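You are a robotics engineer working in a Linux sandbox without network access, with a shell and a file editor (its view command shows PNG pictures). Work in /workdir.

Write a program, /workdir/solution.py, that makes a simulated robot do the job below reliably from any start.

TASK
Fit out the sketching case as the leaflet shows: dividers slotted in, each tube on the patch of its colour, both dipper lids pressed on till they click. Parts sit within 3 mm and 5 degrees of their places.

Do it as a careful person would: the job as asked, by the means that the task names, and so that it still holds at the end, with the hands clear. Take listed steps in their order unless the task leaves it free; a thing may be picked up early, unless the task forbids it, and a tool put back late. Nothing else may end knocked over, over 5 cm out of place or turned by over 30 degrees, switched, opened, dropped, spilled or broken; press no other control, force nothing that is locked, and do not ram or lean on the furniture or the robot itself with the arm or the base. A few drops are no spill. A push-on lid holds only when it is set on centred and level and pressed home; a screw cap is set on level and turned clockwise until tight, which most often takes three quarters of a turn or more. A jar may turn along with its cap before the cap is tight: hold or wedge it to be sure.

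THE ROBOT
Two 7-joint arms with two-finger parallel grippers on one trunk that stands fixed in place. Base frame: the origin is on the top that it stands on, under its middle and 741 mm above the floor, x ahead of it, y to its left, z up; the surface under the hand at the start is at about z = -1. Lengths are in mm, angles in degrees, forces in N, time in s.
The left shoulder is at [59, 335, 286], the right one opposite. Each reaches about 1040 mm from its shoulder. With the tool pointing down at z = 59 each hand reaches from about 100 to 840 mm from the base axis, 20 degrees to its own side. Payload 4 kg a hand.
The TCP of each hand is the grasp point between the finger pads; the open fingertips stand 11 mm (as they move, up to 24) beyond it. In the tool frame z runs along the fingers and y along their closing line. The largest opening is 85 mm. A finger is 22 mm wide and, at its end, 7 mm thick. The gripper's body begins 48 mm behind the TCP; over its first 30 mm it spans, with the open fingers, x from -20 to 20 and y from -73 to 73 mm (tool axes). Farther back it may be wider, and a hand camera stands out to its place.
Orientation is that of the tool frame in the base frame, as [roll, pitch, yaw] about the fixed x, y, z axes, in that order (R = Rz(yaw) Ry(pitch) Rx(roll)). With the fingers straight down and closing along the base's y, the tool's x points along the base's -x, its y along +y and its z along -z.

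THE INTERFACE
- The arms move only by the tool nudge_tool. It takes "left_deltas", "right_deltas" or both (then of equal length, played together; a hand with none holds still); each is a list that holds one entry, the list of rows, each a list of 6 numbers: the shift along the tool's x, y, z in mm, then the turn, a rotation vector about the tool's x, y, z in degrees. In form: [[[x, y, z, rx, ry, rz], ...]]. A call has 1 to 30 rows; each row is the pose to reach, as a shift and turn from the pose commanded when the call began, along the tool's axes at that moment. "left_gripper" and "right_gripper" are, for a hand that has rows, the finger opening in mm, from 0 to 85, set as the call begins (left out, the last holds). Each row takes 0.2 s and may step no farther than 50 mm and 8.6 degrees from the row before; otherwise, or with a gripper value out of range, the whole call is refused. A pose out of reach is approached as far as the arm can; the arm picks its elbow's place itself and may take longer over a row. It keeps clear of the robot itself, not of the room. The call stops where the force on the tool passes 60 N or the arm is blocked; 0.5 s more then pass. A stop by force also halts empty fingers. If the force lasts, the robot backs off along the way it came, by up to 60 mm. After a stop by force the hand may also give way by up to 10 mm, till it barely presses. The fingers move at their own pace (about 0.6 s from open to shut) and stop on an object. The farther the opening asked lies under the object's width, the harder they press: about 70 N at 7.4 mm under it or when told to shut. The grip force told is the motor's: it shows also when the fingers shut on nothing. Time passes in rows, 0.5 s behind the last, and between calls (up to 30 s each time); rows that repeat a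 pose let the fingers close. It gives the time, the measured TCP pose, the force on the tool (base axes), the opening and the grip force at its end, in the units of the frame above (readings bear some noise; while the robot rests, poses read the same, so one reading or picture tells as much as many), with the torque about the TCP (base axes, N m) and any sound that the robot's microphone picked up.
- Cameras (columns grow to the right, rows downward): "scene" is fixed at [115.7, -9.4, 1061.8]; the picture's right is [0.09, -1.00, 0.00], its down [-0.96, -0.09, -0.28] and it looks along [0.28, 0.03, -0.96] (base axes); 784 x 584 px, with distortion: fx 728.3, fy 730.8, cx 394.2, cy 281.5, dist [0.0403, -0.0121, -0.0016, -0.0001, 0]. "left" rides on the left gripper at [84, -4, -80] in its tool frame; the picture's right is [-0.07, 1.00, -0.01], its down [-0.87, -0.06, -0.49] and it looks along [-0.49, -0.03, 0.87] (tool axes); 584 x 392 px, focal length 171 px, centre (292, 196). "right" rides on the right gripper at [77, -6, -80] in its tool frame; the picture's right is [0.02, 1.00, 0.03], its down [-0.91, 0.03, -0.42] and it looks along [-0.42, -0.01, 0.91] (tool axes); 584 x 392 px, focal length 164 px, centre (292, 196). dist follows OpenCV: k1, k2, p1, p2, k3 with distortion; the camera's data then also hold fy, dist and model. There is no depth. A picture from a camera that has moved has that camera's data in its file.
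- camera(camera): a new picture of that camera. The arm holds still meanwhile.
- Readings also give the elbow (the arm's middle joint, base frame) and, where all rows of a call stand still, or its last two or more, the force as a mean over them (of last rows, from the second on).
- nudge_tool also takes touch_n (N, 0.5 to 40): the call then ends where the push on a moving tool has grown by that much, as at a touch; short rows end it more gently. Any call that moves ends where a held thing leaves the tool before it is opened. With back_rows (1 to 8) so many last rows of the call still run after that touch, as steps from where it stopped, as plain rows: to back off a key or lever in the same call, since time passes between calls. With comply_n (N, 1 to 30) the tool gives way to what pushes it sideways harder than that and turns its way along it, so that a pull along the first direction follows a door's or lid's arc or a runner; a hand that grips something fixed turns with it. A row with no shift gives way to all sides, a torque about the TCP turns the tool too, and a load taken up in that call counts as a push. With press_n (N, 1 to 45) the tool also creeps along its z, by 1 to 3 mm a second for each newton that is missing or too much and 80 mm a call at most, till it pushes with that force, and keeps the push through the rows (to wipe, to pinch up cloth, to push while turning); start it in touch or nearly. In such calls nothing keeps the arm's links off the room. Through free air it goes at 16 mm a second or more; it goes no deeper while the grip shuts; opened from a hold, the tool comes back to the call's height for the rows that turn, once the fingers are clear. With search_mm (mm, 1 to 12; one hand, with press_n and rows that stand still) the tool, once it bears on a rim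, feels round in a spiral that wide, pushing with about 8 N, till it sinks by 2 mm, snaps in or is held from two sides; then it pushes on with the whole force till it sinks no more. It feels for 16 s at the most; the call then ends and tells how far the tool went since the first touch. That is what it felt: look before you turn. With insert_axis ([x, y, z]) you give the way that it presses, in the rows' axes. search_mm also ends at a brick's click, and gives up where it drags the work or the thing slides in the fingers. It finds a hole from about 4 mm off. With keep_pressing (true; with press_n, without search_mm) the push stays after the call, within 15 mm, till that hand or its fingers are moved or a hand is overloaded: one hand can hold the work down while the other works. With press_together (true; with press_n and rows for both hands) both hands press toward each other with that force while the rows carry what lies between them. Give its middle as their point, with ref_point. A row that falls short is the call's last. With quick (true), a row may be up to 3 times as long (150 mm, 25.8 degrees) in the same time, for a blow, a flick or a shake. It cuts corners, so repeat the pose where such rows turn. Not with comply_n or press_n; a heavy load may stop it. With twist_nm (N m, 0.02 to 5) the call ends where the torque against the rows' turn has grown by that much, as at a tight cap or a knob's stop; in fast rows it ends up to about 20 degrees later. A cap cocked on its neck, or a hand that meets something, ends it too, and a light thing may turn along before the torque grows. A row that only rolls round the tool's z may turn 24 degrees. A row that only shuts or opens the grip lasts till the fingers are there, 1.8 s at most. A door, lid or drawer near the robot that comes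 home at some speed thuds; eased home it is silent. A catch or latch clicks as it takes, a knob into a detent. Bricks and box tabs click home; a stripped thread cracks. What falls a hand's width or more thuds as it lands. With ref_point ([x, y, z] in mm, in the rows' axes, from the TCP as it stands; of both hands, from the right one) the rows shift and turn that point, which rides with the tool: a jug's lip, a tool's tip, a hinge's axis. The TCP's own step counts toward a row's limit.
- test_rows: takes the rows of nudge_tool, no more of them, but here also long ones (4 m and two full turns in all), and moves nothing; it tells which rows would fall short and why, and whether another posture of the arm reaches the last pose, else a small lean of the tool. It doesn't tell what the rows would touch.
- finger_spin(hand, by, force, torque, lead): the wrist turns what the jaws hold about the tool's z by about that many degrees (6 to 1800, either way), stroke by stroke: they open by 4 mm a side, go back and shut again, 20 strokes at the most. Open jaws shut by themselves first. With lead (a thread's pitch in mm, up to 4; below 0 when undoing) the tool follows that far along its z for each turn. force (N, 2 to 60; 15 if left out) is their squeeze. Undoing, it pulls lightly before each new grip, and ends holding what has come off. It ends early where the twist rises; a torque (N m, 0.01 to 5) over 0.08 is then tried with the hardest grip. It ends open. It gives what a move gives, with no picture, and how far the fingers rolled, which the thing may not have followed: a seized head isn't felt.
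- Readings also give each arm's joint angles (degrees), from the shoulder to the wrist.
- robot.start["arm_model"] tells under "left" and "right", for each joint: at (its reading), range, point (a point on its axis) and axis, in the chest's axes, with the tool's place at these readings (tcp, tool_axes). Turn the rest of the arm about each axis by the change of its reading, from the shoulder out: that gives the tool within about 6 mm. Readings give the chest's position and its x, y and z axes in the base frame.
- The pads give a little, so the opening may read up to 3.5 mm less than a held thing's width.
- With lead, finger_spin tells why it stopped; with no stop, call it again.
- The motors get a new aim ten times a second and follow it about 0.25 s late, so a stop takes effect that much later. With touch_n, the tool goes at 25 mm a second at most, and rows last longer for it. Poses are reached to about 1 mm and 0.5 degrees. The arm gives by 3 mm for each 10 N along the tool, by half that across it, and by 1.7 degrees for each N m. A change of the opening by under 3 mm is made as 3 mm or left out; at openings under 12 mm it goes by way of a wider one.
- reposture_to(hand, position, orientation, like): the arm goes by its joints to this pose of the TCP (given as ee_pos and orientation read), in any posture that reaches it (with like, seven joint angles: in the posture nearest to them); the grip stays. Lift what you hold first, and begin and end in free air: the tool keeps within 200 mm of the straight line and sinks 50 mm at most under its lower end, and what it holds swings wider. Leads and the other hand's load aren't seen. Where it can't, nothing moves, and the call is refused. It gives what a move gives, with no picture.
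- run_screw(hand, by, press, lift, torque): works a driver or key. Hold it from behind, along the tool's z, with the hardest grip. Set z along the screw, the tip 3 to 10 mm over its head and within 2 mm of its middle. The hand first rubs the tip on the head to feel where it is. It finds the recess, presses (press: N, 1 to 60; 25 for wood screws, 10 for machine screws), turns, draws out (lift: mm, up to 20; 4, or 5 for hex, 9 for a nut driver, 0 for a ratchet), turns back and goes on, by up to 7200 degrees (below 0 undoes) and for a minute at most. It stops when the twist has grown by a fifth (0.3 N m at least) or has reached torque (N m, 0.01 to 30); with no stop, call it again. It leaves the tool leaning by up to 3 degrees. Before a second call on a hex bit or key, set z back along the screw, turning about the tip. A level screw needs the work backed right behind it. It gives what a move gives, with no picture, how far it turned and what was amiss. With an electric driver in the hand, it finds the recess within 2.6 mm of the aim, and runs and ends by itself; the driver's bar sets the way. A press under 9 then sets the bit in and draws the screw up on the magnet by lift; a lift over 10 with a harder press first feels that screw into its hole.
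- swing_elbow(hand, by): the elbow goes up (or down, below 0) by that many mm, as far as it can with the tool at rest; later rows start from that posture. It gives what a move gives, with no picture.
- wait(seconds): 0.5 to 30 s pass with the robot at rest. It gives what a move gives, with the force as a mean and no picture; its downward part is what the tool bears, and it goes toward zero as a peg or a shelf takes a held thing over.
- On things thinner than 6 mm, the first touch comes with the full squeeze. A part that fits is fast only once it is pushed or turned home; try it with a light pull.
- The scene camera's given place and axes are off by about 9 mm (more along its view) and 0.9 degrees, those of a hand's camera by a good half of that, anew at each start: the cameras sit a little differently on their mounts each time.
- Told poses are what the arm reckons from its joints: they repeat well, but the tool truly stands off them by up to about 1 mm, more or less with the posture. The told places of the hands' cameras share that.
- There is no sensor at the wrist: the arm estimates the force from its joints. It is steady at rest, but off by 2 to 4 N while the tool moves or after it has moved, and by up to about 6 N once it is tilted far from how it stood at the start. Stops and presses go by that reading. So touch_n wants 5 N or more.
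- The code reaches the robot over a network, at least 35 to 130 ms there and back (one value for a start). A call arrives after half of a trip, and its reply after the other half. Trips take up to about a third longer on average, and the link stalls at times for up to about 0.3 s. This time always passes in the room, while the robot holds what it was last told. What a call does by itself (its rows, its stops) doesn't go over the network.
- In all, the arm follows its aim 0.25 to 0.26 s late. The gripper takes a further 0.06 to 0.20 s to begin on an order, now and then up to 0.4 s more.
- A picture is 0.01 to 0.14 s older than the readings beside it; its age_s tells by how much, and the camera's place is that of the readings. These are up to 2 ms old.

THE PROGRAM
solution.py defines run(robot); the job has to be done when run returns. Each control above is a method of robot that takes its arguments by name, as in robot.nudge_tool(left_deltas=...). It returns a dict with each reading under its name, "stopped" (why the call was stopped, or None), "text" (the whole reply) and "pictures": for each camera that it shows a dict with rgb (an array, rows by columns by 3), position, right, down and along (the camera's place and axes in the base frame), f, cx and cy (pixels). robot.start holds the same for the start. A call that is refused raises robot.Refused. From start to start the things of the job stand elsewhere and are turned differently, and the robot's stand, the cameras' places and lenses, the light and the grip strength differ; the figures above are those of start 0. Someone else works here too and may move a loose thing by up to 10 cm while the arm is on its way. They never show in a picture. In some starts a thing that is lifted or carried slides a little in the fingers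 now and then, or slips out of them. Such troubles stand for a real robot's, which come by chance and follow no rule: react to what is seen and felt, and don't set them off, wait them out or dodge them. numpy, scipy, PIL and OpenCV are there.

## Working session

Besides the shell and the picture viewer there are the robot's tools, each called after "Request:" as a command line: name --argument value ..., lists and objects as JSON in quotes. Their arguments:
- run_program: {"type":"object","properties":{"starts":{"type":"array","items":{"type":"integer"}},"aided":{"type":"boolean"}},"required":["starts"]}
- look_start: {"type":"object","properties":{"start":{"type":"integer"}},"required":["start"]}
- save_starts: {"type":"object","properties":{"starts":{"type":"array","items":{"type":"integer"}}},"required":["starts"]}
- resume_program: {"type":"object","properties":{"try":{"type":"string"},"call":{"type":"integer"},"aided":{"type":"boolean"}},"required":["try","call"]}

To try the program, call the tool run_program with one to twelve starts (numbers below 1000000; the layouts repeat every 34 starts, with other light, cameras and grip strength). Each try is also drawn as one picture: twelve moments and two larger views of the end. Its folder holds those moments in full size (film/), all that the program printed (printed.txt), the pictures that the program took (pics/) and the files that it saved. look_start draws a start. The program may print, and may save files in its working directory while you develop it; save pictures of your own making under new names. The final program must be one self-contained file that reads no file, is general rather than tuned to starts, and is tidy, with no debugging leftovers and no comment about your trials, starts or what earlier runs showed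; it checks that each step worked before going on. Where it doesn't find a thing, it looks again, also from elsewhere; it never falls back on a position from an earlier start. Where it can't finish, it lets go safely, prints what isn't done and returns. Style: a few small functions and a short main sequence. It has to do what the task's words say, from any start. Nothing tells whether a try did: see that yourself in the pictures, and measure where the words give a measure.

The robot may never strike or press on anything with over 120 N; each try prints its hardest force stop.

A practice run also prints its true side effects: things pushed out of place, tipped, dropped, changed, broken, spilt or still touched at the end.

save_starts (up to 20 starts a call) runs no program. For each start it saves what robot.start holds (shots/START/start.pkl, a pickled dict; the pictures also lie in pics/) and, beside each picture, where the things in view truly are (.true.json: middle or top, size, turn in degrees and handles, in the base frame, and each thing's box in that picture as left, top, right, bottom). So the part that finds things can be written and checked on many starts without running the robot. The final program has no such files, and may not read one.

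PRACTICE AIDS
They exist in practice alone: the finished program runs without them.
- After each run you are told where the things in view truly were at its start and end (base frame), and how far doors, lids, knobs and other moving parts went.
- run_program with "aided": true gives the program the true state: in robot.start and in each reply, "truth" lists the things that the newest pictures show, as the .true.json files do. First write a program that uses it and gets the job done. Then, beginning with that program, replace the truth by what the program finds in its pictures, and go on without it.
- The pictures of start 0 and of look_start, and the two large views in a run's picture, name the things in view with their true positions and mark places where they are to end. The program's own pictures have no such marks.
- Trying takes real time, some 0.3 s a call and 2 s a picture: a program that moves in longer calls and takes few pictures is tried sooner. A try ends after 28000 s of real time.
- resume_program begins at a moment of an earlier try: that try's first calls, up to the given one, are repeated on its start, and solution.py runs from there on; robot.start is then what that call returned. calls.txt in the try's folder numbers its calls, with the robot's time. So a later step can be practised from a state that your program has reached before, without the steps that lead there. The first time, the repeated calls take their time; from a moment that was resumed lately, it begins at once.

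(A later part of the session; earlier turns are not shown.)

```bash
cd /workdir && cat src/b_vision.py src/b_zdebug.py
```

```text
# ---------------------------------------------------------------- pictures

HUES = {  # hue, its tolerance, least saturation, greatest saturation
    'yellow': (50, 12, .5, 1), 'red': (0, 14, .45, 1), 'blue': (232, 22, .35, 1), 'green': (125, 28, .3, 1),
    'pink': (335, 20, .15, .65), 'teal': (180, 22, .3, 1), 'orange': (34, 12, .5, 1), 'maroon': (335, 22, .35, 1),
    'birch': (40, 16, .12, .55), 'beech': (27, 12, .36, 1), 'walnut': (18, 20, .25, 1), 'brass': (37, 14, .42, 1)}


def fingertip(opening):
    """How far the fingertips stand beyond the TCP."""
    return 24.5 - 13 * ((opening - 12) / 73) ** 2


@functools.lru_cache
def gripper(opening):
    """The gripper's shape in the tool's frame."""
    inner, tip = opening / 2, fingertip(opening)
    pad = np.r_[box([-11.2, 11.2], [inner, inner + 7.5], [tip, tip - 38]), box([-7.5, 7.5], [inner + 14], [tip - 5, tip - 38])]
    outer = np.r_[box([-14, 14], [inner + 7, inner + 15], [tip - 31]), box([-15, 15], [inner + 7, 63 + opening / 7], [-52, -72])]
    link = np.r_[box([-20, 20], [inner + 1, inner + 13], [tip - 40, tip - 48]), box([-20, 20], [7, 19], [-70])]
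    body = np.r_[box([-20, 20], [-40, 40], [-50]), box([-38, 38], [-45, 45], [-85, -140])]
    return Shape([(None, body)] + [(None, solid * [1, side, 1]) for solid in (pad, outer, link) for side in (-1, 1)])


def likeness(rgb, colour):
    """How well pixels match a named colour, from 0 to 1."""
    hsv = cv2.cvtColor(np.float32(rgb).reshape(1, -1, 3), cv2.COLOR_RGB2HSV).reshape(rgb.shape)
    hue, saturation, value = np.moveaxis(hsv, -1, 0)
    if colour == 'black':
        return ramp(value, 105, 65) * ramp(saturation * value, 32, 16)
    if colour == 'white':
        return ramp(value, 110, 170) * ramp(saturation, .24, .12)
    if colour == 'steel':
        return ramp(saturation * value, 50, 25)
    middle, spread, least, most = HUES[colour]
    return (ramp(abs(wrap(hue - middle)), 1.5 * spread, .7 * spread) * ramp(value, 12, 30)
            * ramp(saturation, least - .08, least + .08) * ramp(saturation, most + .16, most))


class View:
    """A picture, with the place it was taken from and the things that block it."""

    def __init__(self, picture, lens, *blockers):
        self.lens, self.blockers = lens, blockers
        self.focal, self.centre = picture['f'], np.array([picture['cx'], picture['cy']]) - .5
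        self.rgb = cv2.GaussianBlur(np.float32(picture['rgb']), (0, 0), .7)
        if 'dist' in picture:
            true, ideal = (np.c_[np.diag([self.focal, fy, 0])[:, :2], [*self.centre, 1]] for fy in (picture['fy'], self.focal))
            self.rgb = cv2.undistort(self.rgb, true, np.array(picture['dist']), None, ideal)
        self.told = shift(*picture['position'])
        self.told[:3, :3] = np.transpose([picture['right'], picture['down'], picture['along']])

    @property
    def pose(self):
        return self.told @ self.lens.mount

    def project(self, points):
        local = moved(inverse(self.pose), points)
        return local[..., :2] / np.maximum(local[..., 2:], 1e-3) * self.focal + self.centre

    def sees(self, points, others=()):
        pixels = self.project(points)
        seen = ((pixels > 3) & (pixels < np.array(self.rgb.shape[1::-1]) - 4)).all(1)
        for thing in (*self.blockers, *others):
            seen[seen] = ~thing.hides(self.pose[:3, 3], points[seen], .6)
        return seen

    def colours(self, pixels):
        pixels = np.float32(np.clip(pixels, -9, 9999))
        rgb = cv2.remap(self.rgb, pixels, None, cv2.INTER_CUBIC, borderMode=cv2.BORDER_REPLICATE)
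        return rgb.clip(0, 255) * self.lens.balance


class Lens:
    """What has been learnt about a camera: its offset from the told place, and its white balance."""

    def __init__(self):
        self.mount, self.balance = np.eye(4), np.ones(3, np.float32)


class Outline:
    """The edges of a thing that show in a view, each sample matched to the best edge near it in the picture."""

    def __init__(self, thing, view, reach, others=()):
        shape, eye = thing.shape, view.pose[:3, 3]
        facing = np.einsum('nkj,nj->nk', shape.sides, moved(inverse(thing.pose), eye) - shape.points) > 0
        rim = facing[:, 0] != facing[:, 1]
        index = np.flatnonzero(rim | facing.all(1) & shape.sharp & (reach < 2.5))
        points = moved(thing.pose, shape.points[index])
        seen = view.sees(points, others) & ~thing.hides(eye, points)
        index, self.points, self.view = index[seen], points[seen], view
        self.index, self.rim, self.pixels = index, rim[index], view.project(self.points)
        step = view.project(moved(thing.pose, shape.points[index] + .1 * shape.along[index])) - self.pixels
        out = view.project(moved(thing.pose, shape.points[index] + .1 * shape.sides[index].sum(1))) - self.pixels
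        self.across = unit(step)[:, ::-1] * [1, -1]
        self.across *= np.where((self.across * out).sum(1) < 0, -1, 1)[:, None]
        self.length = np.minimum(10 * norm(step) * shape.spacing[index], 2.) / 2
        self.offset = self.strength = self.match = np.zeros(len(index))
        self.colours = np.array(shape.colours)[shape.owner[index]]
        if len(index):
            self.search(unit(step), reach)

    def search(self, along, reach):
        offsets = np.arange(-reach - 2.5, reach + 2.6, .5)
        line = self.pixels[:, None] + offsets[:, None] * self.across[:, None]
        before, middle, after = (self.view.colours(line + k * along[:, None]) for k in (-1, 0, 1))
        rgb = (before + middle + after) / 3
        like = np.zeros(rgb.shape[:2])
        for colour in set(self.colours):
            like[self.colours == colour] = likeness(rgb[self.colours == colour], colour)
        slope = norm(rgb[:, 4:-2] - rgb[:, 2:-4])
        left, peak, right = slope[:, :-2], slope[:, 1:-1], slope[:, 2:]
        clear = np.maximum(peak - .7 * norm(after - before)[:, 4:-4], 0) * (peak >= left) * (peak > right)
        strength = clear ** 2 / (clear ** 2 + 50)
        inside, outside, offsets = like[:, :-8], like[:, 8:], offsets[4:-4]
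        fitting = np.where(self.rim[:, None], (.15 + inside) * (1.3 - outside), 1)
        merit = strength * clear ** .3 * fitting * np.exp(-.5 * (offsets / reach) ** 2)
        best = np.arange(len(merit)), merit.argmax(1)
        bend = np.minimum(left[best] - 2 * peak[best] + right[best], -1e-6)
        self.offset = offsets[best[1]] + np.clip(.25 * (left[best] - right[best]) / bend, -.25, .25)
        self.strength, self.match = strength[best], inside[best]

    def gradients(self):
        """Pixels across the edge for each mm that a sample point moves along the base's axes."""
        pose = self.view.pose
        local = moved(inverse(pose), self.points)
        inward = -(self.across * local[:, :2]).sum(1) / local[:, 2]
        return (np.c_[self.across, inward] * self.view.focal / local[:, 2:]) @ pose[:3, :3].T


def sensitivity(pose, points, gradients):
    """Pixels across each edge for a mm or degree that the points move along or about the pose's axes."""
    local = gradients @ pose[:3, :3]
    return np.c_[local, np.radians(np.cross(moved(inverse(pose), points), local))]


def nudged(pose, step):
    return pose @ shift(*step[:3]) @ turn(*step[3:6])


def difference(a, b):
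    """The step that nudges pose a to pose b."""
    relative = inverse(a) @ b
    return np.r_[relative[:3, 3], rotvec(relative)]


def robust_step(rows, outlines, reach, drift, leeway):
    """The step that best explains the outlines' offsets, the unknowns being expected within their leeway."""
    offsets = np.concatenate([o.offset for o in outlines])
    trust = np.concatenate([o.length * o.strength * (.3 + .7 * o.match) for o in outlines])
    stiffness, step = 1 / np.square(leeway), np.zeros(len(leeway))
    for tolerance in np.geomspace(reach / 1.5, max(reach / 6, .3), 5):
        weighted = rows.T * trust / (1 + ((offsets - rows @ step) / tolerance) ** 2) ** 2
        step = np.linalg.solve(weighted @ rows + np.diag(stiffness), weighted @ offsets - stiffness * drift)
    return step


def fit(shape, pose, views, leeway, reaches=(6, 4, 3, 2, 1.5), others=()):
    """The thing near a pose that best fits the views; its edges are sought within ever fewer pixels."""
    thing = Thing(shape, pose)
    for reach in reaches:
        outlines = [Outline(thing, view, reach, others) for view in views]
        rows = np.vstack([sensitivity(thing.pose, o.points, o.gradients()) for o in outlines])
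        step = robust_step(rows, outlines, reach, difference(pose, thing.pose), leeway)
        thing.pose = nudged(thing.pose, step)
    misfit = np.concatenate([o.offset for o in outlines]) - rows @ step
    length = np.concatenate([o.length * o.rim for o in outlines])
    borne = np.concatenate([o.strength * (.1 + .9 * o.match) for o in outlines]) * ramp(abs(misfit), 1.2, .5)
    main = length * np.concatenate([o.colours == shape.colours[0] for o in outlines])
    coloured = np.concatenate([o.match for o in outlines]) @ main / (main.sum() + .1)
    thing.outlined = borne @ length / (length.sum() + 5)
    thing.support = thing.outlined * ramp(coloured, 0, .4)
    return thing


def calibrate(solids, scale, pose, views, reaches, leeway):
    """Fit the case, its scale and the mount of the views' camera together."""
    lens, case = views[0].lens, Thing(Shape(solids, scale), pose)
    for reach in reaches:
        outlines = [Outline(case, view, reach) for view in views]
        rows = np.vstack([np.c_[sensitivity(case.pose, o.points, o.gradients()),
                                -sensitivity(o.view.pose, o.points, o.gradients()),
                                (o.gradients() * (o.points - case.position)).sum(1)] for o in outlines])
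        drift = np.r_[difference(pose, case.pose), difference(np.eye(4), lens.mount), 0]
        step = robust_step(rows, outlines, reach, drift, leeway)
        lens.mount, scale = nudged(lens.mount, step[6:]), scale * (1 + step[12])
        case = Thing(Shape(solids, scale), nudged(case.pose, step))
    return case, scale


import pickle, time, re  #D
np.set_printoptions(suppress=True, precision=2, linewidth=250)  #D
LOG, SEEN, STATE = [], [], {}  #D
def log(*a):  #D
    if not LOG: LOG.append(open('log.txt', 'w'))  #D
    print(*[re.sub(r' +', ' ', str(np.round(x, 2) if isinstance(x, (float, np.floating)) else x)) for x in a], file=LOG[0], flush=True)  #D
def trace(arm, reply):  #D
    STATE['reply'] = reply  #D
    if reply['t'] > 0: STATE['calls'] = STATE.get('calls', 0) + 1  #D
    known = ('left', 'right', 'chest', 'text', 'pictures', 'stopped', 'truth', 'arm_model')  #D
    extra = {k: v for k, v in reply.items() if k != 't' and not k.startswith(known)}  #D
    at = arm.pose if arm.room is None else inverse(arm.room.pose) @ arm.pose  #D
    log('   .', STATE.get('calls'), arm.name[0], 't', reply['t'], at[:3, 3], 'az', heading(at[:, 0]), swing(-UP, at[:3, 2])[:2], 'F', arm.force, 'M', arm.torque, 'w', arm.opening, arm.squeeze, 'J', arm.joints.round().astype(int), (arm.stopped or '').split('as much as')[0], extra or '')  #D
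def record(arm, view, reply):  #D
    STATE['truth'] = reply.get('truth', [])  #D
    STATE['calls'] = view.number = STATE.get('calls', 0) + 1  #D
    if not arm: SEEN.append(dict(n=view.number, hand='scene', held=None, truth=[]))  #D
    else: SEEN.append(dict(n=view.number, hand=arm.name, tool=arm.pose, w=arm.opening, truth=STATE['truth'], held=arm.held and (arm.held.shape.name, arm.held.pose)))  #D
    log('   . %d' % view.number, 'picture' if arm else 'scene')  #D
    save()  #D
def told(part, frame):  #D
    p = inverse(frame) @ part.pose  #D
    s = '%s %s yaw %.1f tilt %s support %.2f' % (part.shape.name, p[:3, 3].round(1), heading(p[:, 0]), swing(UP, p[:3, 2])[:2].round(1), part.support)  #D
    return s  #D
def dump(bench, name):  #D
    log('====', name, 'call', STATE['calls'], 'cpu', time.process_time())  #D
    STATE['bench'] = bench  #D
    STATE.setdefault('moments', {})[STATE['calls']] = dict(case=bench.case.pose, loose=[(p.shape.name, p.pose) for p in bench.loose], found=[s.found for s in bench.seats], lost={k.name: p.pose for k, p in bench.lost.items()})  #D
    save()  #D
def save():  #D
    bench = STATE.get('bench')  #D
    if bench: start = bench.arms[0].robot.start  #D
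    if bench: pickle.dump(dict(seen=SEEN, moments=STATE['moments'], model=start['arm_model'], chest=start['chest position'], scale=bench.scale, board=bench.board, case=bench.case.pose, lens={n: (l.mount, l.balance) for n, l in [('scene', bench.scene_lens)] + [(a.name, a.lens) for a in bench.arms]}), open('state.pkl', 'wb'))  #D
def true_one(kind, pose):  #D
    near = [t for t in STATE['truth'] if all(w in t['name'] for w in kind.name.split()) and 'centre' in t]  #D
    return min(near, key=lambda t: norm(t['centre'] - pose[:3, 3]), default=None)  #D
def true_hold(arm, pose):  #D
    t = true_one(arm.held.shape, pose)  #D
    if t: log('truehold', arm.held.shape.name, (t['centre'] - pose[:3, 3]) @ arm.pose[:3, :3], 'tilt', t.get('tilt'), norm(swing(pose[:3, 2], UP)))  #D
def true_seat(bench, seat):  #D
    pose = bench.case.pose @ seat.pose; t = true_one(seat.kind, pose)  #D
    if t: log('trueseat', seat.kind.name, (t['centre'] - pose[:3, 3]) @ pose[:3, :3], 'yaw', (t.get('yaw', 0) - heading(pose[:, 0]) + 45) % 90 - 45, 'tilt', t.get('tilt'))  #D
def true_miss(part):  #D
    t = true_one(part.shape, part.pose)  #D
    return t and 'true %s tilt %s' % ((t['centre'] - part.position).round(), t.get('tilt'))  #D
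def sabotage(bench, arm, stops): pass  #D
```

```bash
cd /workdir && cat src/c_parts.py src/d_search.py
```

```text
# ---------------------------------------------------------------- the kit, at a scale of 1
# The case's frame lies in the middle of its floor, x away from the handle, y toward the yellow patch.

PAINTS = ('yellow', 'red', 'blue', 'green', 'white')
COLUMNS = 52.56 * np.array([2, 1, 0, -1, -2])
SHORT_SLOTS = 52.56 * np.array([-1.5, -.5, .5, 1.5])
LONG_SLOTS, SHORT_NOTCHES, BRUSH_RESTS = (.93, -52.73), (-24.45, -78.08), (-71.43, -93.5)
TUBE_ROW, CELL_ROW, WALL_TOP, BOARD, TABLE = 55.64, -25.9, 28.57, -5.5, -17.3


def spans(half_length, gaps, half_gap):
    ends = sorted([-half_length, *(gap + side * half_gap for gap in gaps for side in (-1, 1)), half_length])
    return list(zip(ends[::2], ends[1::2]))


def lying(*rings):
    return lathe(*rings, sides=16)[:, [2, 0, 1]]


def divider(colour, half_length, notches, side, chamfer):
    """A plate with notches in its upper (side 1) or lower (side -1) edge."""
    solids = [(colour, box([-half_length, half_length], [-1.9, 1.9], [-11.2 * side, -.55 * side]))]
    for a, b in spans(half_length, notches, 2.68):
        cut_a, cut_b = (chamfer * (side < 0 or abs(end) < half_length) for end in (a, b))
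        outline = [(a, -.55), (b, -.55), (b, 9.2), (b - cut_b, 11.2), (a + cut_a, 11.2), (a, 9.2)]
        solids.append((colour, [(x, y, side * z) for x, z in outline for y in (-1.9, 1.9)]))
    return solids


def empty_case():
    height = [.25, WALL_TOP]
    walls = [box(xs, [-134.28, 134.28], height) for xs in ([-118.69, -108.48], [113.2, 118.69])]
    walls += [box([108.48, 113.2], ys, height) for ys in spans(134.28, SHORT_SLOTS, 2.62)]
    for side in (-1, 1):
        walls.append(box([-118.69, 118.69], [side * 134.28, side * 139.89], height))
        walls += [box(xs, [side * 129.57, side * 134.28], height) for xs in spans(108.48, LONG_SLOTS, 2.62)]
    rests = [np.r_[box([x], [y - 3.9, y + 3.9], [.2, 13.6]), box([x + side * 10.1], [y - 3.9, y + 3.9], [.2, 23.1])]
             for x in BRUSH_RESTS for y in (-49.9, 49.9) for side in (-1, 1)]
    floor, handle = box([-108, 108], [-129, 129], [TABLE, -.7]), box([-143, -119.5], [-46, 46], [7, 16])
    return ([('walnut', wall) for wall in walls] + PATCHES + [('beech', rest) for rest in rests]
            + [(None, floor), (None, handle)])


def stands():
    """The cheeks between which the dividers and the brushes are laid out."""
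    rows = zip((172.3, 208.8, 249.3, 288.6, 328, 367.6), (104, 104, 55, 55, 55, 55))
    cheeks = [box([-10, 10], [side * 2.8, side * 9.5], [BOARD, 12]) + [29.4 + end * reach, y, 0]
              for y, reach in rows for end in (-1, 1) for side in (-1, 1)]
    cheeks += [box([side * 7, side * 12], [-4, 4], [BOARD, 12]) + [x, y, 0]
               for x in (-170, -120.5) for y in (263, 345) for side in (-1, 1)]
    return [('beech', cheek) for cheek in cheeks]


def tube(paint):
    rings = (-46, 16.8, 1), (-39.3, 16.8, 1), (3.6, 13.3, 9.25), (16.7, 12.7, 11.2), (28.7, 12.1)
    body = [(colour, lying(a, (b[0] - .1, *b[1:]))) for colour, a, b in zip(('white', paint) * 2, rings, rings[1:])]
    if paint == 'white':
        body = [(paint, lying(*rings[:2])), (paint, lying(*rings[1:]))]
    return body[::-1] + [(None, lying((28.7, 11.6), (33.1, 7.15))), ('black', lying((33.2, 7.35), (45.7, 7.35)))]


PATCHES = [(paint, box(TUBE_ROW + np.array([-46.33, 46.33]), [y - 18.98, y + 18.98], [-.04, 0]))
           for paint, y in zip(PAINTS, COLUMNS)]
GROUND = [(None, box([-195.5, 168.5], [-385, 385], [TABLE, BOARD])), ('birch', box([-900, 900], [-450, 450], [-60, TABLE]))]
SOLIDS = {
    'long divider': divider('birch', 133, SHORT_SLOTS, 1, .85),
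    'short divider': divider('beech', 86.43, SHORT_NOTCHES, -1, 1.75),
    'brush': [('maroon', lying((-81.5, 3.4), (-72, 4.55), (15, 4.5), (33.6, 4.1))),
              ('brass', lying((33.7, 4.2), (60.6, 3.25))), ('beech', lying((60.6, 3.25), (70, 3.25), (81.2, .3)))],
    **{paint + ' tube': tube(paint) for paint in PAINTS},
    'soap': [('pink', lathe((-12.25, 18.6), (-9.75, 21.08), (9.75, 21.08), (12.25, 18.6)))],
    'tape': [('teal', lathe((-11.15, 20.95), (11.15, 20.95))), ('walnut', lathe((11.2, 12.7), (11.24, 12.7)))],
    'sponge': [('orange', lathe((-13.3, 18.15), (-10.3, 21.15), (10.3, 21.15), (13.3, 18.15)))],
    'lid': [('black', lathe((-5.9, 21.2), (5.88, 20.95))), ('steel', lathe((5.86, 21), (5.9, 21)))],
    'dipper': [('steel', lathe((-15.6, 20), (8.9, 20.2), (10.4, 17.6))), ('steel', lathe((10.4, 17.6), (15.6, 17.6))),
               ('steel', lathe((15.65, 16.1), (15.69, 16.1)))]}
GRIPS = {  # squeeze below the width, height of the fingertips, places along the part (best first), rolls
    'long divider': (9, -7, (0, -52, 52), (0, 5, 10, 15)), 'short divider': (9, -7, (6, 25, -4), (0, 4, 8, 11, 14, 18)),
    'brush': (4, -3.5, (0, 15, -15, 30), (0,)), 'tube': (3.5, -4.5, (22, 14, 0, -12, -24), (0, 12, 24, 36)),
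    'dipper': (3.5, 3.4, (0,), (0,)), 'lid': (3.5, -3.4, (0,), (0,)), 'soap': (3.5, 4.7, (0,), (0,)),
    'tape': (3.5, 6, (0,), (0,)), 'sponge': (4.5, 2, (0,), (0,))}
PRESSES = {  # where the fingertips bear on a part, if not shut on its middle: along it, height, lean, opening
    'long divider': (0, 11.2, 0, 0), 'short divider': (6, 11.2, 0, 0), 'brush': (0, 3.7, 0, 5), 'tube': (16, 9.5, -5, 13),
    'tape': (0, 11.2, 0, 16), 'dipper': (0, 15.7, 0, 22)}


class Hold(Thing):
    """A part between the pads, with its pose in the tool's frame."""

    def __init__(self, kind, pose, width):
        super().__init__(kind, pose)
        self.width = width


class Grasp:
    """A way to take a part: the tool's pose on it, and the hold that this gives.

    The fingers may come at a plate askew; it then turns flat to the pads.
    """

    def __init__(self, kind, tips, cost, askew=0):
        points = moved(inverse(tips), kind.points)
        width = np.ptp(points[(abs(points[:, 0]) < 11) & (points[:, 2] < 0), 1])
        tool = tips @ shift(z=-fingertip(width))
        self.tool, self.hold = about(tips[:3, 3], [askew, 0, 0]) @ tool, Hold(kind, inverse(tool), width)
        self.cost, self.spare = cost, abs(askew) / 3


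def usual_grasps(kind, scale, slope, height, places, rolls):
    """Ways to take a part from above as it rests."""
    sides = ((180, 0), (0, 6 * (kind.family == 'tube')))[:2 - kind.round]
    for (rank, along), (azimuth, blind), pitch, roll in itertools.product(
            enumerate(places), sides, range(-45, 46, 15), {*rolls, *np.negative(rolls)}):
        askew = roll * (kind.family == 'divider')
        tips = shift(along * scale, 0, height * scale) @ inverse(slope) @ turn(x=roll - askew) @ pointing_down(azimuth, pitch)
        yield Grasp(kind, tips, 2 * rank + abs(pitch) / 3 + abs(roll) / 3 + blind, askew)


def odd_grasps(kind, scale):
    """Ways to take a part that lies awkwardly, from (place along it, roll, pitch, depth beyond its middle)."""
    leans = range(-30, 31, 15)
    if kind.round:
        ways = [(0, 0, pitch, 3.4) for pitch in range(60, 301, 15)] + [(0, roll, 0, -9) for roll in (90, 270)]
    elif kind.family == 'divider':
        places = np.arange(38, kind.half[0] / scale - 8, 18)
        ways = itertools.product([*places, *-places], range(0, 360, 90), leans, (1.6, 6))
    elif kind.family == 'tube':
        ways = itertools.product((22, 44.5), range(0, 180, 30), leans, (3.5,))
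    else:
        ways = itertools.product((-55, -35, 45), (0,), leans, (3.5,))
    for (along, roll, pitch, depth), azimuth in itertools.product(ways, (180, 0)[:2 - kind.round]):
        tips = shift(along * scale) @ turn(x=roll) @ pointing_down(azimuth, pitch) @ shift(z=depth * scale)
        yield Grasp(kind, tips, 16 + abs(along) / 10 + abs(pitch) / 6 * (not kind.round) - depth / 2)


class Kind(Shape):
    """One sort of part at the kit's scale: how it rests, which turns leave it the same, how it can be held."""

    def __init__(self, name, scale):
        super().__init__(SOLIDS[name], scale)
        self.name, self.family, self.half = name, name.split()[-1], self.corners.max(0)
        self.round = self.family not in ('divider', 'tube', 'brush')
        slope = turn(y=-8 if self.family == 'tube' else 0)
        self.rest = self.resting(slope)
        spins = range(0, 360, 15 if self.round else 180 if name == 'long divider' else 360)
        rolls = range(0, 360, 15 if name == 'brush' else 360 if self.family in ('divider', 'dipper', 'lid') else 180)
        self.symmetries = [turn(z=spin) @ turn(x=roll) for spin in spins for roll in rolls]
        self.notches = scale * {'long divider': box(SHORT_SLOTS, [0], [6]),
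                                'short divider': box(SHORT_NOTCHES, [0], [-4])}.get(name, np.zeros((0, 3)))
        self.fixable = np.array([1, 1, 1, name != 'brush', 1, not self.round]) + 1e-3
        self.squeeze, *grips = GRIPS.get(name) or GRIPS[self.family]
        self.usual_grasps = list(usual_grasps(self, scale, slope, *grips))
        self.grasps = self.usual_grasps + list(odd_grasps(self, scale))
        along, height, lean, self.straddle = PRESSES.get(name) or PRESSES.get(self.family, (0, self.half[2] / scale, 0, 0))
        self.pressing = shift(along * scale, 0, height * scale) @ pointing_down(0, lean) @ shift(z=-fingertip(self.straddle))

    def resting(self, attitude):
        return shift(z=-moved(attitude, self.corners)[:, 2].min()) @ attitude


class Seat:
    """Where a part belongs in the case's frame, and where it was found once it had been put there."""

    def __init__(self, kind, pose, base=None):
        self.kind, self.pose, self.base, self.found = kind, pose, base, None

    def on_base(self):
        """The seat, centred on the part that it lies on, if there is one."""
        return Seat(self.kind, shift(*(self.base.found - self.pose)[:2, 3]) @ self.pose) if self.base else self


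def leaflet(scale):
    """The seats in the order of the leaflet's steps."""
    kinds = {name: Kind(name, scale) for name in SOLIDS}

    def seat(name, x, y, z=0., yaw=0., base=None):
        return Seat(kinds[name], shift(x * scale, y * scale, z * scale) @ turn(z=yaw) @ kinds[name].rest, base)
    dippers = [seat('dipper', CELL_ROW, y) for y in COLUMNS[:2]]
    return ([seat('long divider', x, 0, yaw=90) for x in LONG_SLOTS]
            + [seat('short divider', 25.6, y, .3) for y in SHORT_SLOTS]
            + [seat(paint + ' tube', TUBE_ROW, y) for paint, y in zip(PAINTS, COLUMNS)][::-1]
            + dippers + [seat('lid', CELL_ROW, y, 24.6, base=dipper) for y, dipper in zip(COLUMNS, dippers)]
            + [seat(name, CELL_ROW, y) for name, y in zip(('soap', 'tape', 'sponge'), COLUMNS[::-1])]
            + [seat('brush', x, 0, 14.7, -90) for x in BRUSH_RESTS])


# ---------------------------------------------------------------- finding parts

GRID = 1.5


def edge_field(image, noise):
    """The edges of an image as two maps (cosine and sine of twice their direction), fading out at the noise."""
    gx, gy = (cv2.Sobel(image, -1, 1 - k, k, scale=.25).reshape(*image.shape[:2], -1) for k in (0, 1))
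    energy = (gx * gx + gy * gy).sum(2) + noise ** 2
    return [(gx * gx - gy * gy).sum(2) / energy, 2 * (gx * gy).sum(2) / energy]


class Plans:
    """Edges and colours in level planes round a frame, as a mean over views: sharp for what lies in the plane."""

    def __init__(self, views, frame, extent):
        xs, ys = np.meshgrid(*(np.arange(-half, half, GRID) for half in extent))
        self.views, self.frame, self.points, self.made = views, frame, np.dstack([xs, ys, 0 * xs]), {}

    def at(self, height, colours):
        key = round(height), *colours
        if key not in self.made:
            points = moved(self.frame @ shift(z=height), self.points)
            coarse, total, weights = points[2::5, 2::5], 0, .05
            for view in self.views:
                rays = view.pose[:3, 3] - coarse
                seen = view.sees(coarse.reshape(-1, 3)).reshape(coarse.shape[:2])
                weight = cv2.resize(np.float32(seen * ramp(rays[..., 2] / norm(rays) ** 3, 2e-6, 2e-5)), points.shape[1::-1])
                rgb = view.colours(view.project(points))
                total = total + weight * np.array(edge_field(rgb, 12) + [likeness(rgb, colour) for colour in colours])
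                weights = weights + weight
            self.made[key] = np.float32(total / weights)
        return self.made[key]


class Changes(Plans):
    """The same maps for what has come to show between two views from one place."""

    def amount(self, points):
        before, after = (view.colours(view.project(points)) for view in self.views)
        return ramp(norm(after - before), 8, 24)

    def at(self, height, colours):
        key = round(height), *colours
        if key not in self.made:
            points = moved(self.frame @ shift(z=height), self.points)
            before, after = (view.colours(view.project(points)) for view in self.views)
            coloured = [self.amount(points) * (.5 + .5 * likeness(after, colour)) for colour in colours]
            self.made[key] = np.float32(edge_field(after - before, 12) + coloured)
        return self.made[key]


def correlate(maps, filters):
    return sum(cv2.filter2D(m, -1, f, borderType=cv2.BORDER_CONSTANT) for m, f in zip(maps, filters))


def templates(shape, colours, attitude):
    """What the plan maps should show of a shape in that attitude, as one filter for each map."""
    half = int(norm(shape.corners).max() / GRID) + 6
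    masks, edges = {colour: np.zeros((2 * half + 1,) * 2, np.float32) for colour in colours}, 0
    for colour, hull in zip(shape.colours, shape.hulls):
        if colour in masks:
            mask = np.zeros((2 * half + 1,) * 2, np.uint8)
            corners = np.int32(16 * (moved(attitude, hull.points)[:, :2] / GRID + half))
            mask = np.float32(cv2.fillConvexPoly(mask, cv2.convexHull(corners), 255, cv2.LINE_AA, 4)) / 255
            masks[colour], edges = np.maximum(masks[colour], mask), edges + np.array(edge_field(mask, .7))
    filters, area = list(edges / np.hypot(*edges).sum()), sum(mask.sum() ** .5 for mask in masks.values())
    for colour, mask in masks.items():
        ring = cv2.dilate(mask, np.ones((9, 9))) - mask
        contrast = 0 if colour == 'steel' else .7
        filters.append((mask / mask.sum() - contrast * ring / ring.sum()) * mask.sum() ** .5 / area)
    return filters


def stances(kind, scale):
    """The poses over a point of the board in which a part may be laid out."""
    if kind.family in ('divider', 'brush'):
        yaws, height = ((0,), 13) if kind.family == 'divider' else ((-90, 90), 8)
        return [shift(z=height * scale) @ turn(z=yaw + skew) for yaw in yaws for skew in np.arange(-12, 12.1, 1.5)]
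    return [shift(z=level * scale) @ turn(z=yaw) @ kind.rest
            for level in (TABLE, BOARD) for yaw in range(0, 360, 360 if kind.round else 15)]


def fallen_stances(kind):
    rolls = (0, 90) if kind.family == 'divider' else (0,)
    yaws = np.arange(0, 360 / len(rolls), 360 if kind.round else 350 / kind.half[0])
    return [shift(z=15) @ turn(z=yaw) @ turn(x=roll) for yaw in yaws for roll in rolls]


def sightings(kind, plans, poses):
    """Likely poses of a part, best first."""
    colours = sorted({colour for colour in kind.colours if colour})
    scores = []
    for pose in poses:
        top = moved(pose, kind.corners)[:, 2].max()
        maps = plans.at(top if kind.round or kind.family == 'divider' else pose[2, 3], colours)
        scores.append(correlate(maps, templates(kind, colours, pose)))
    best, which = np.max(scores, 0), np.argmax(scores, 0)
    while best.max() > .12:
        peak = np.unravel_index(best.argmax(), best.shape)
        pose = shift(*plans.points[peak]) @ poses[which[peak]]
        STATE['score'] = best[peak]  #D
        yield plans.frame @ pose
        offsets = (plans.points - plans.points[peak]) @ pose[:3, :3]
        best[(abs(offsets) < .6 * kind.half + 8).all(2)] = 0


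def nearest_views(views, point, count=6):
    seeing = [view for view in views if view.sees(point + box([-12, 12], [-12, 12], [0])).all()]
    return sorted(seeing, key=lambda view: norm(view.pose[:3, 3] - point))[:count]


def settled(kind, pose, ground):
    """The pose in which a part would rest there, be it level or leaning over the board's edge."""
    pose, (low, high) = inverse(ground.pose) @ pose, ground.shape.hulls[0].points[[0, -1]]
    for step in (4, .5):
        leans = Rotation.from_rotvec(step * box(range(-8, 9), range(-8, 9), [0]), degrees=True).as_matrix()
        points = kind.points @ (leans @ pose[:3, :3]).transpose(0, 2, 1) + pose[:3, 3]
        on_board = ((points > low) & (points < high))[..., :2].all(2)
        rises = (np.where(on_board, high[2], low[2]) - points[..., 2]).max(1)
        pose[:3, :3] = leans[rises.argmin()] @ pose[:3, :3]
        pose[2, 3] += rises.min()
    return ground.pose @ pose


def best_of(things):
    return max(things, key=lambda thing: thing.support)


def notch_contrast(kind, pose, views):
    """How much the places where a divider would have its notches differ from the wood beside them."""
    total = 0
    for view, notch in itertools.product(views, kind.notches):
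        face = np.sign(moved(inverse(pose), view.pose[:3, 3])[1]) * kind.half[1]
        spots = moved(pose, notch + box([0, -5.5, 5.5], [face], [0]))
        if view.sees(spots).all():
            rgb = view.colours(view.project(spots)[None])[0]
            total += norm(rgb[1:] - rgb[0]).min()
    return total


def fit_freely(kind, pose, views, reaches, others=()):
    """A fit that may lean and rise; it loses its support as far as it would reach into other things."""
    part = fit(kind, pose, views, kind.fixable * [8, 8, 6, 12, 12, 10], reaches, others)
    points = moved(part.pose, kind.points)
    part.support *= ramp(min([thing.distance(points).min() for thing in others], default=0), -7, -2)
    return part


def identify(kind, pose, views, others, ground=None):
    """The best fit of a part near a pose; one that rests on the ground, else at the pose's height, is preferred."""
    def resting_near(start):
        start = settled(kind, start, ground) if ground else start
        return fit(kind, start, views, kind.fixable * [8, 8, .7, .5, .5, 10], (4, 3, 2, 1.5), others)
    pivot = moved(pose, [0, 0, kind.half[2] * kind.round])
    steps = [(0, 0, 0), *box([-3.5, 3.5], [-3.5, 3.5], [0])]
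    leans = [(0, 0, 0)] + [side * pose[:3, k] * min(20, 900 / kind.half[1 - k]) for k in (0, 1) for side in (-1, 1)]
    resting = resting_near(best_of(resting_near(shift(*step) @ pose) for step in steps).pose)
    leaning = [fit_freely(kind, about(pivot, lean) @ pose, views, (7, 5, 3, 2), others) for lean in leans]
    free = fit_freely(kind, best_of([resting] + leaning).pose, views, (3, 2, 2, 1.5), others)
    STATE['both'] = np.array([resting.support, free.support])  #D
    part = resting if resting.support > (1.05 if kind.half[0] > 60 else .9 if ground else .75) * free.support else free
    if kind.family == 'divider' and ground:
        ways = [part.pose @ turn(*half_turn) for half_turn in 180 * np.eye(4)[:, :3]]
        STATE['notch'] = np.array([notch_contrast(kind, way, views) for way in ways]).round()  #D
        part = fit_freely(kind, max(ways, key=lambda way: notch_contrast(kind, way, views)), views, (3, 2, 1.5), others)
    return part


def tumbled(kind, pose, eye, views, others):
    """The likeliest poses of a part that lies anyhow, at any height on the line of sight from an eye to a pose."""
    parts = []
    for *jitter, rise, spin, pitch, roll in np.random.default_rng(0).uniform(-1, 1, (500, 7)):
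        place = pose[:3, 3] + 4 * np.array(jitter) + 30 * rise * unit(eye - pose[:3, 3])
        yaw = heading(pose[:, 0]) + 180 * (spin if kind.round else spin > 0)
        attitude = turn(z=yaw) @ turn(y=pitch * abs(pitch) * 1800 / kind.half[0] * (not kind.round)) @ turn(x=180 * roll)
        parts.append(Thing(kind, shift(*place) @ attitude))
    for reaches, blockers, keep in (((8, 5), (), 50), ((6, 4, 3, 2), others, 3)):
        parts = [fit_freely(kind, part.pose, views, reaches, blockers) for part in parts]
        parts = sorted(parts, key=lambda part: -part.support)[:keep]
    return [part.pose for part in parts]
```

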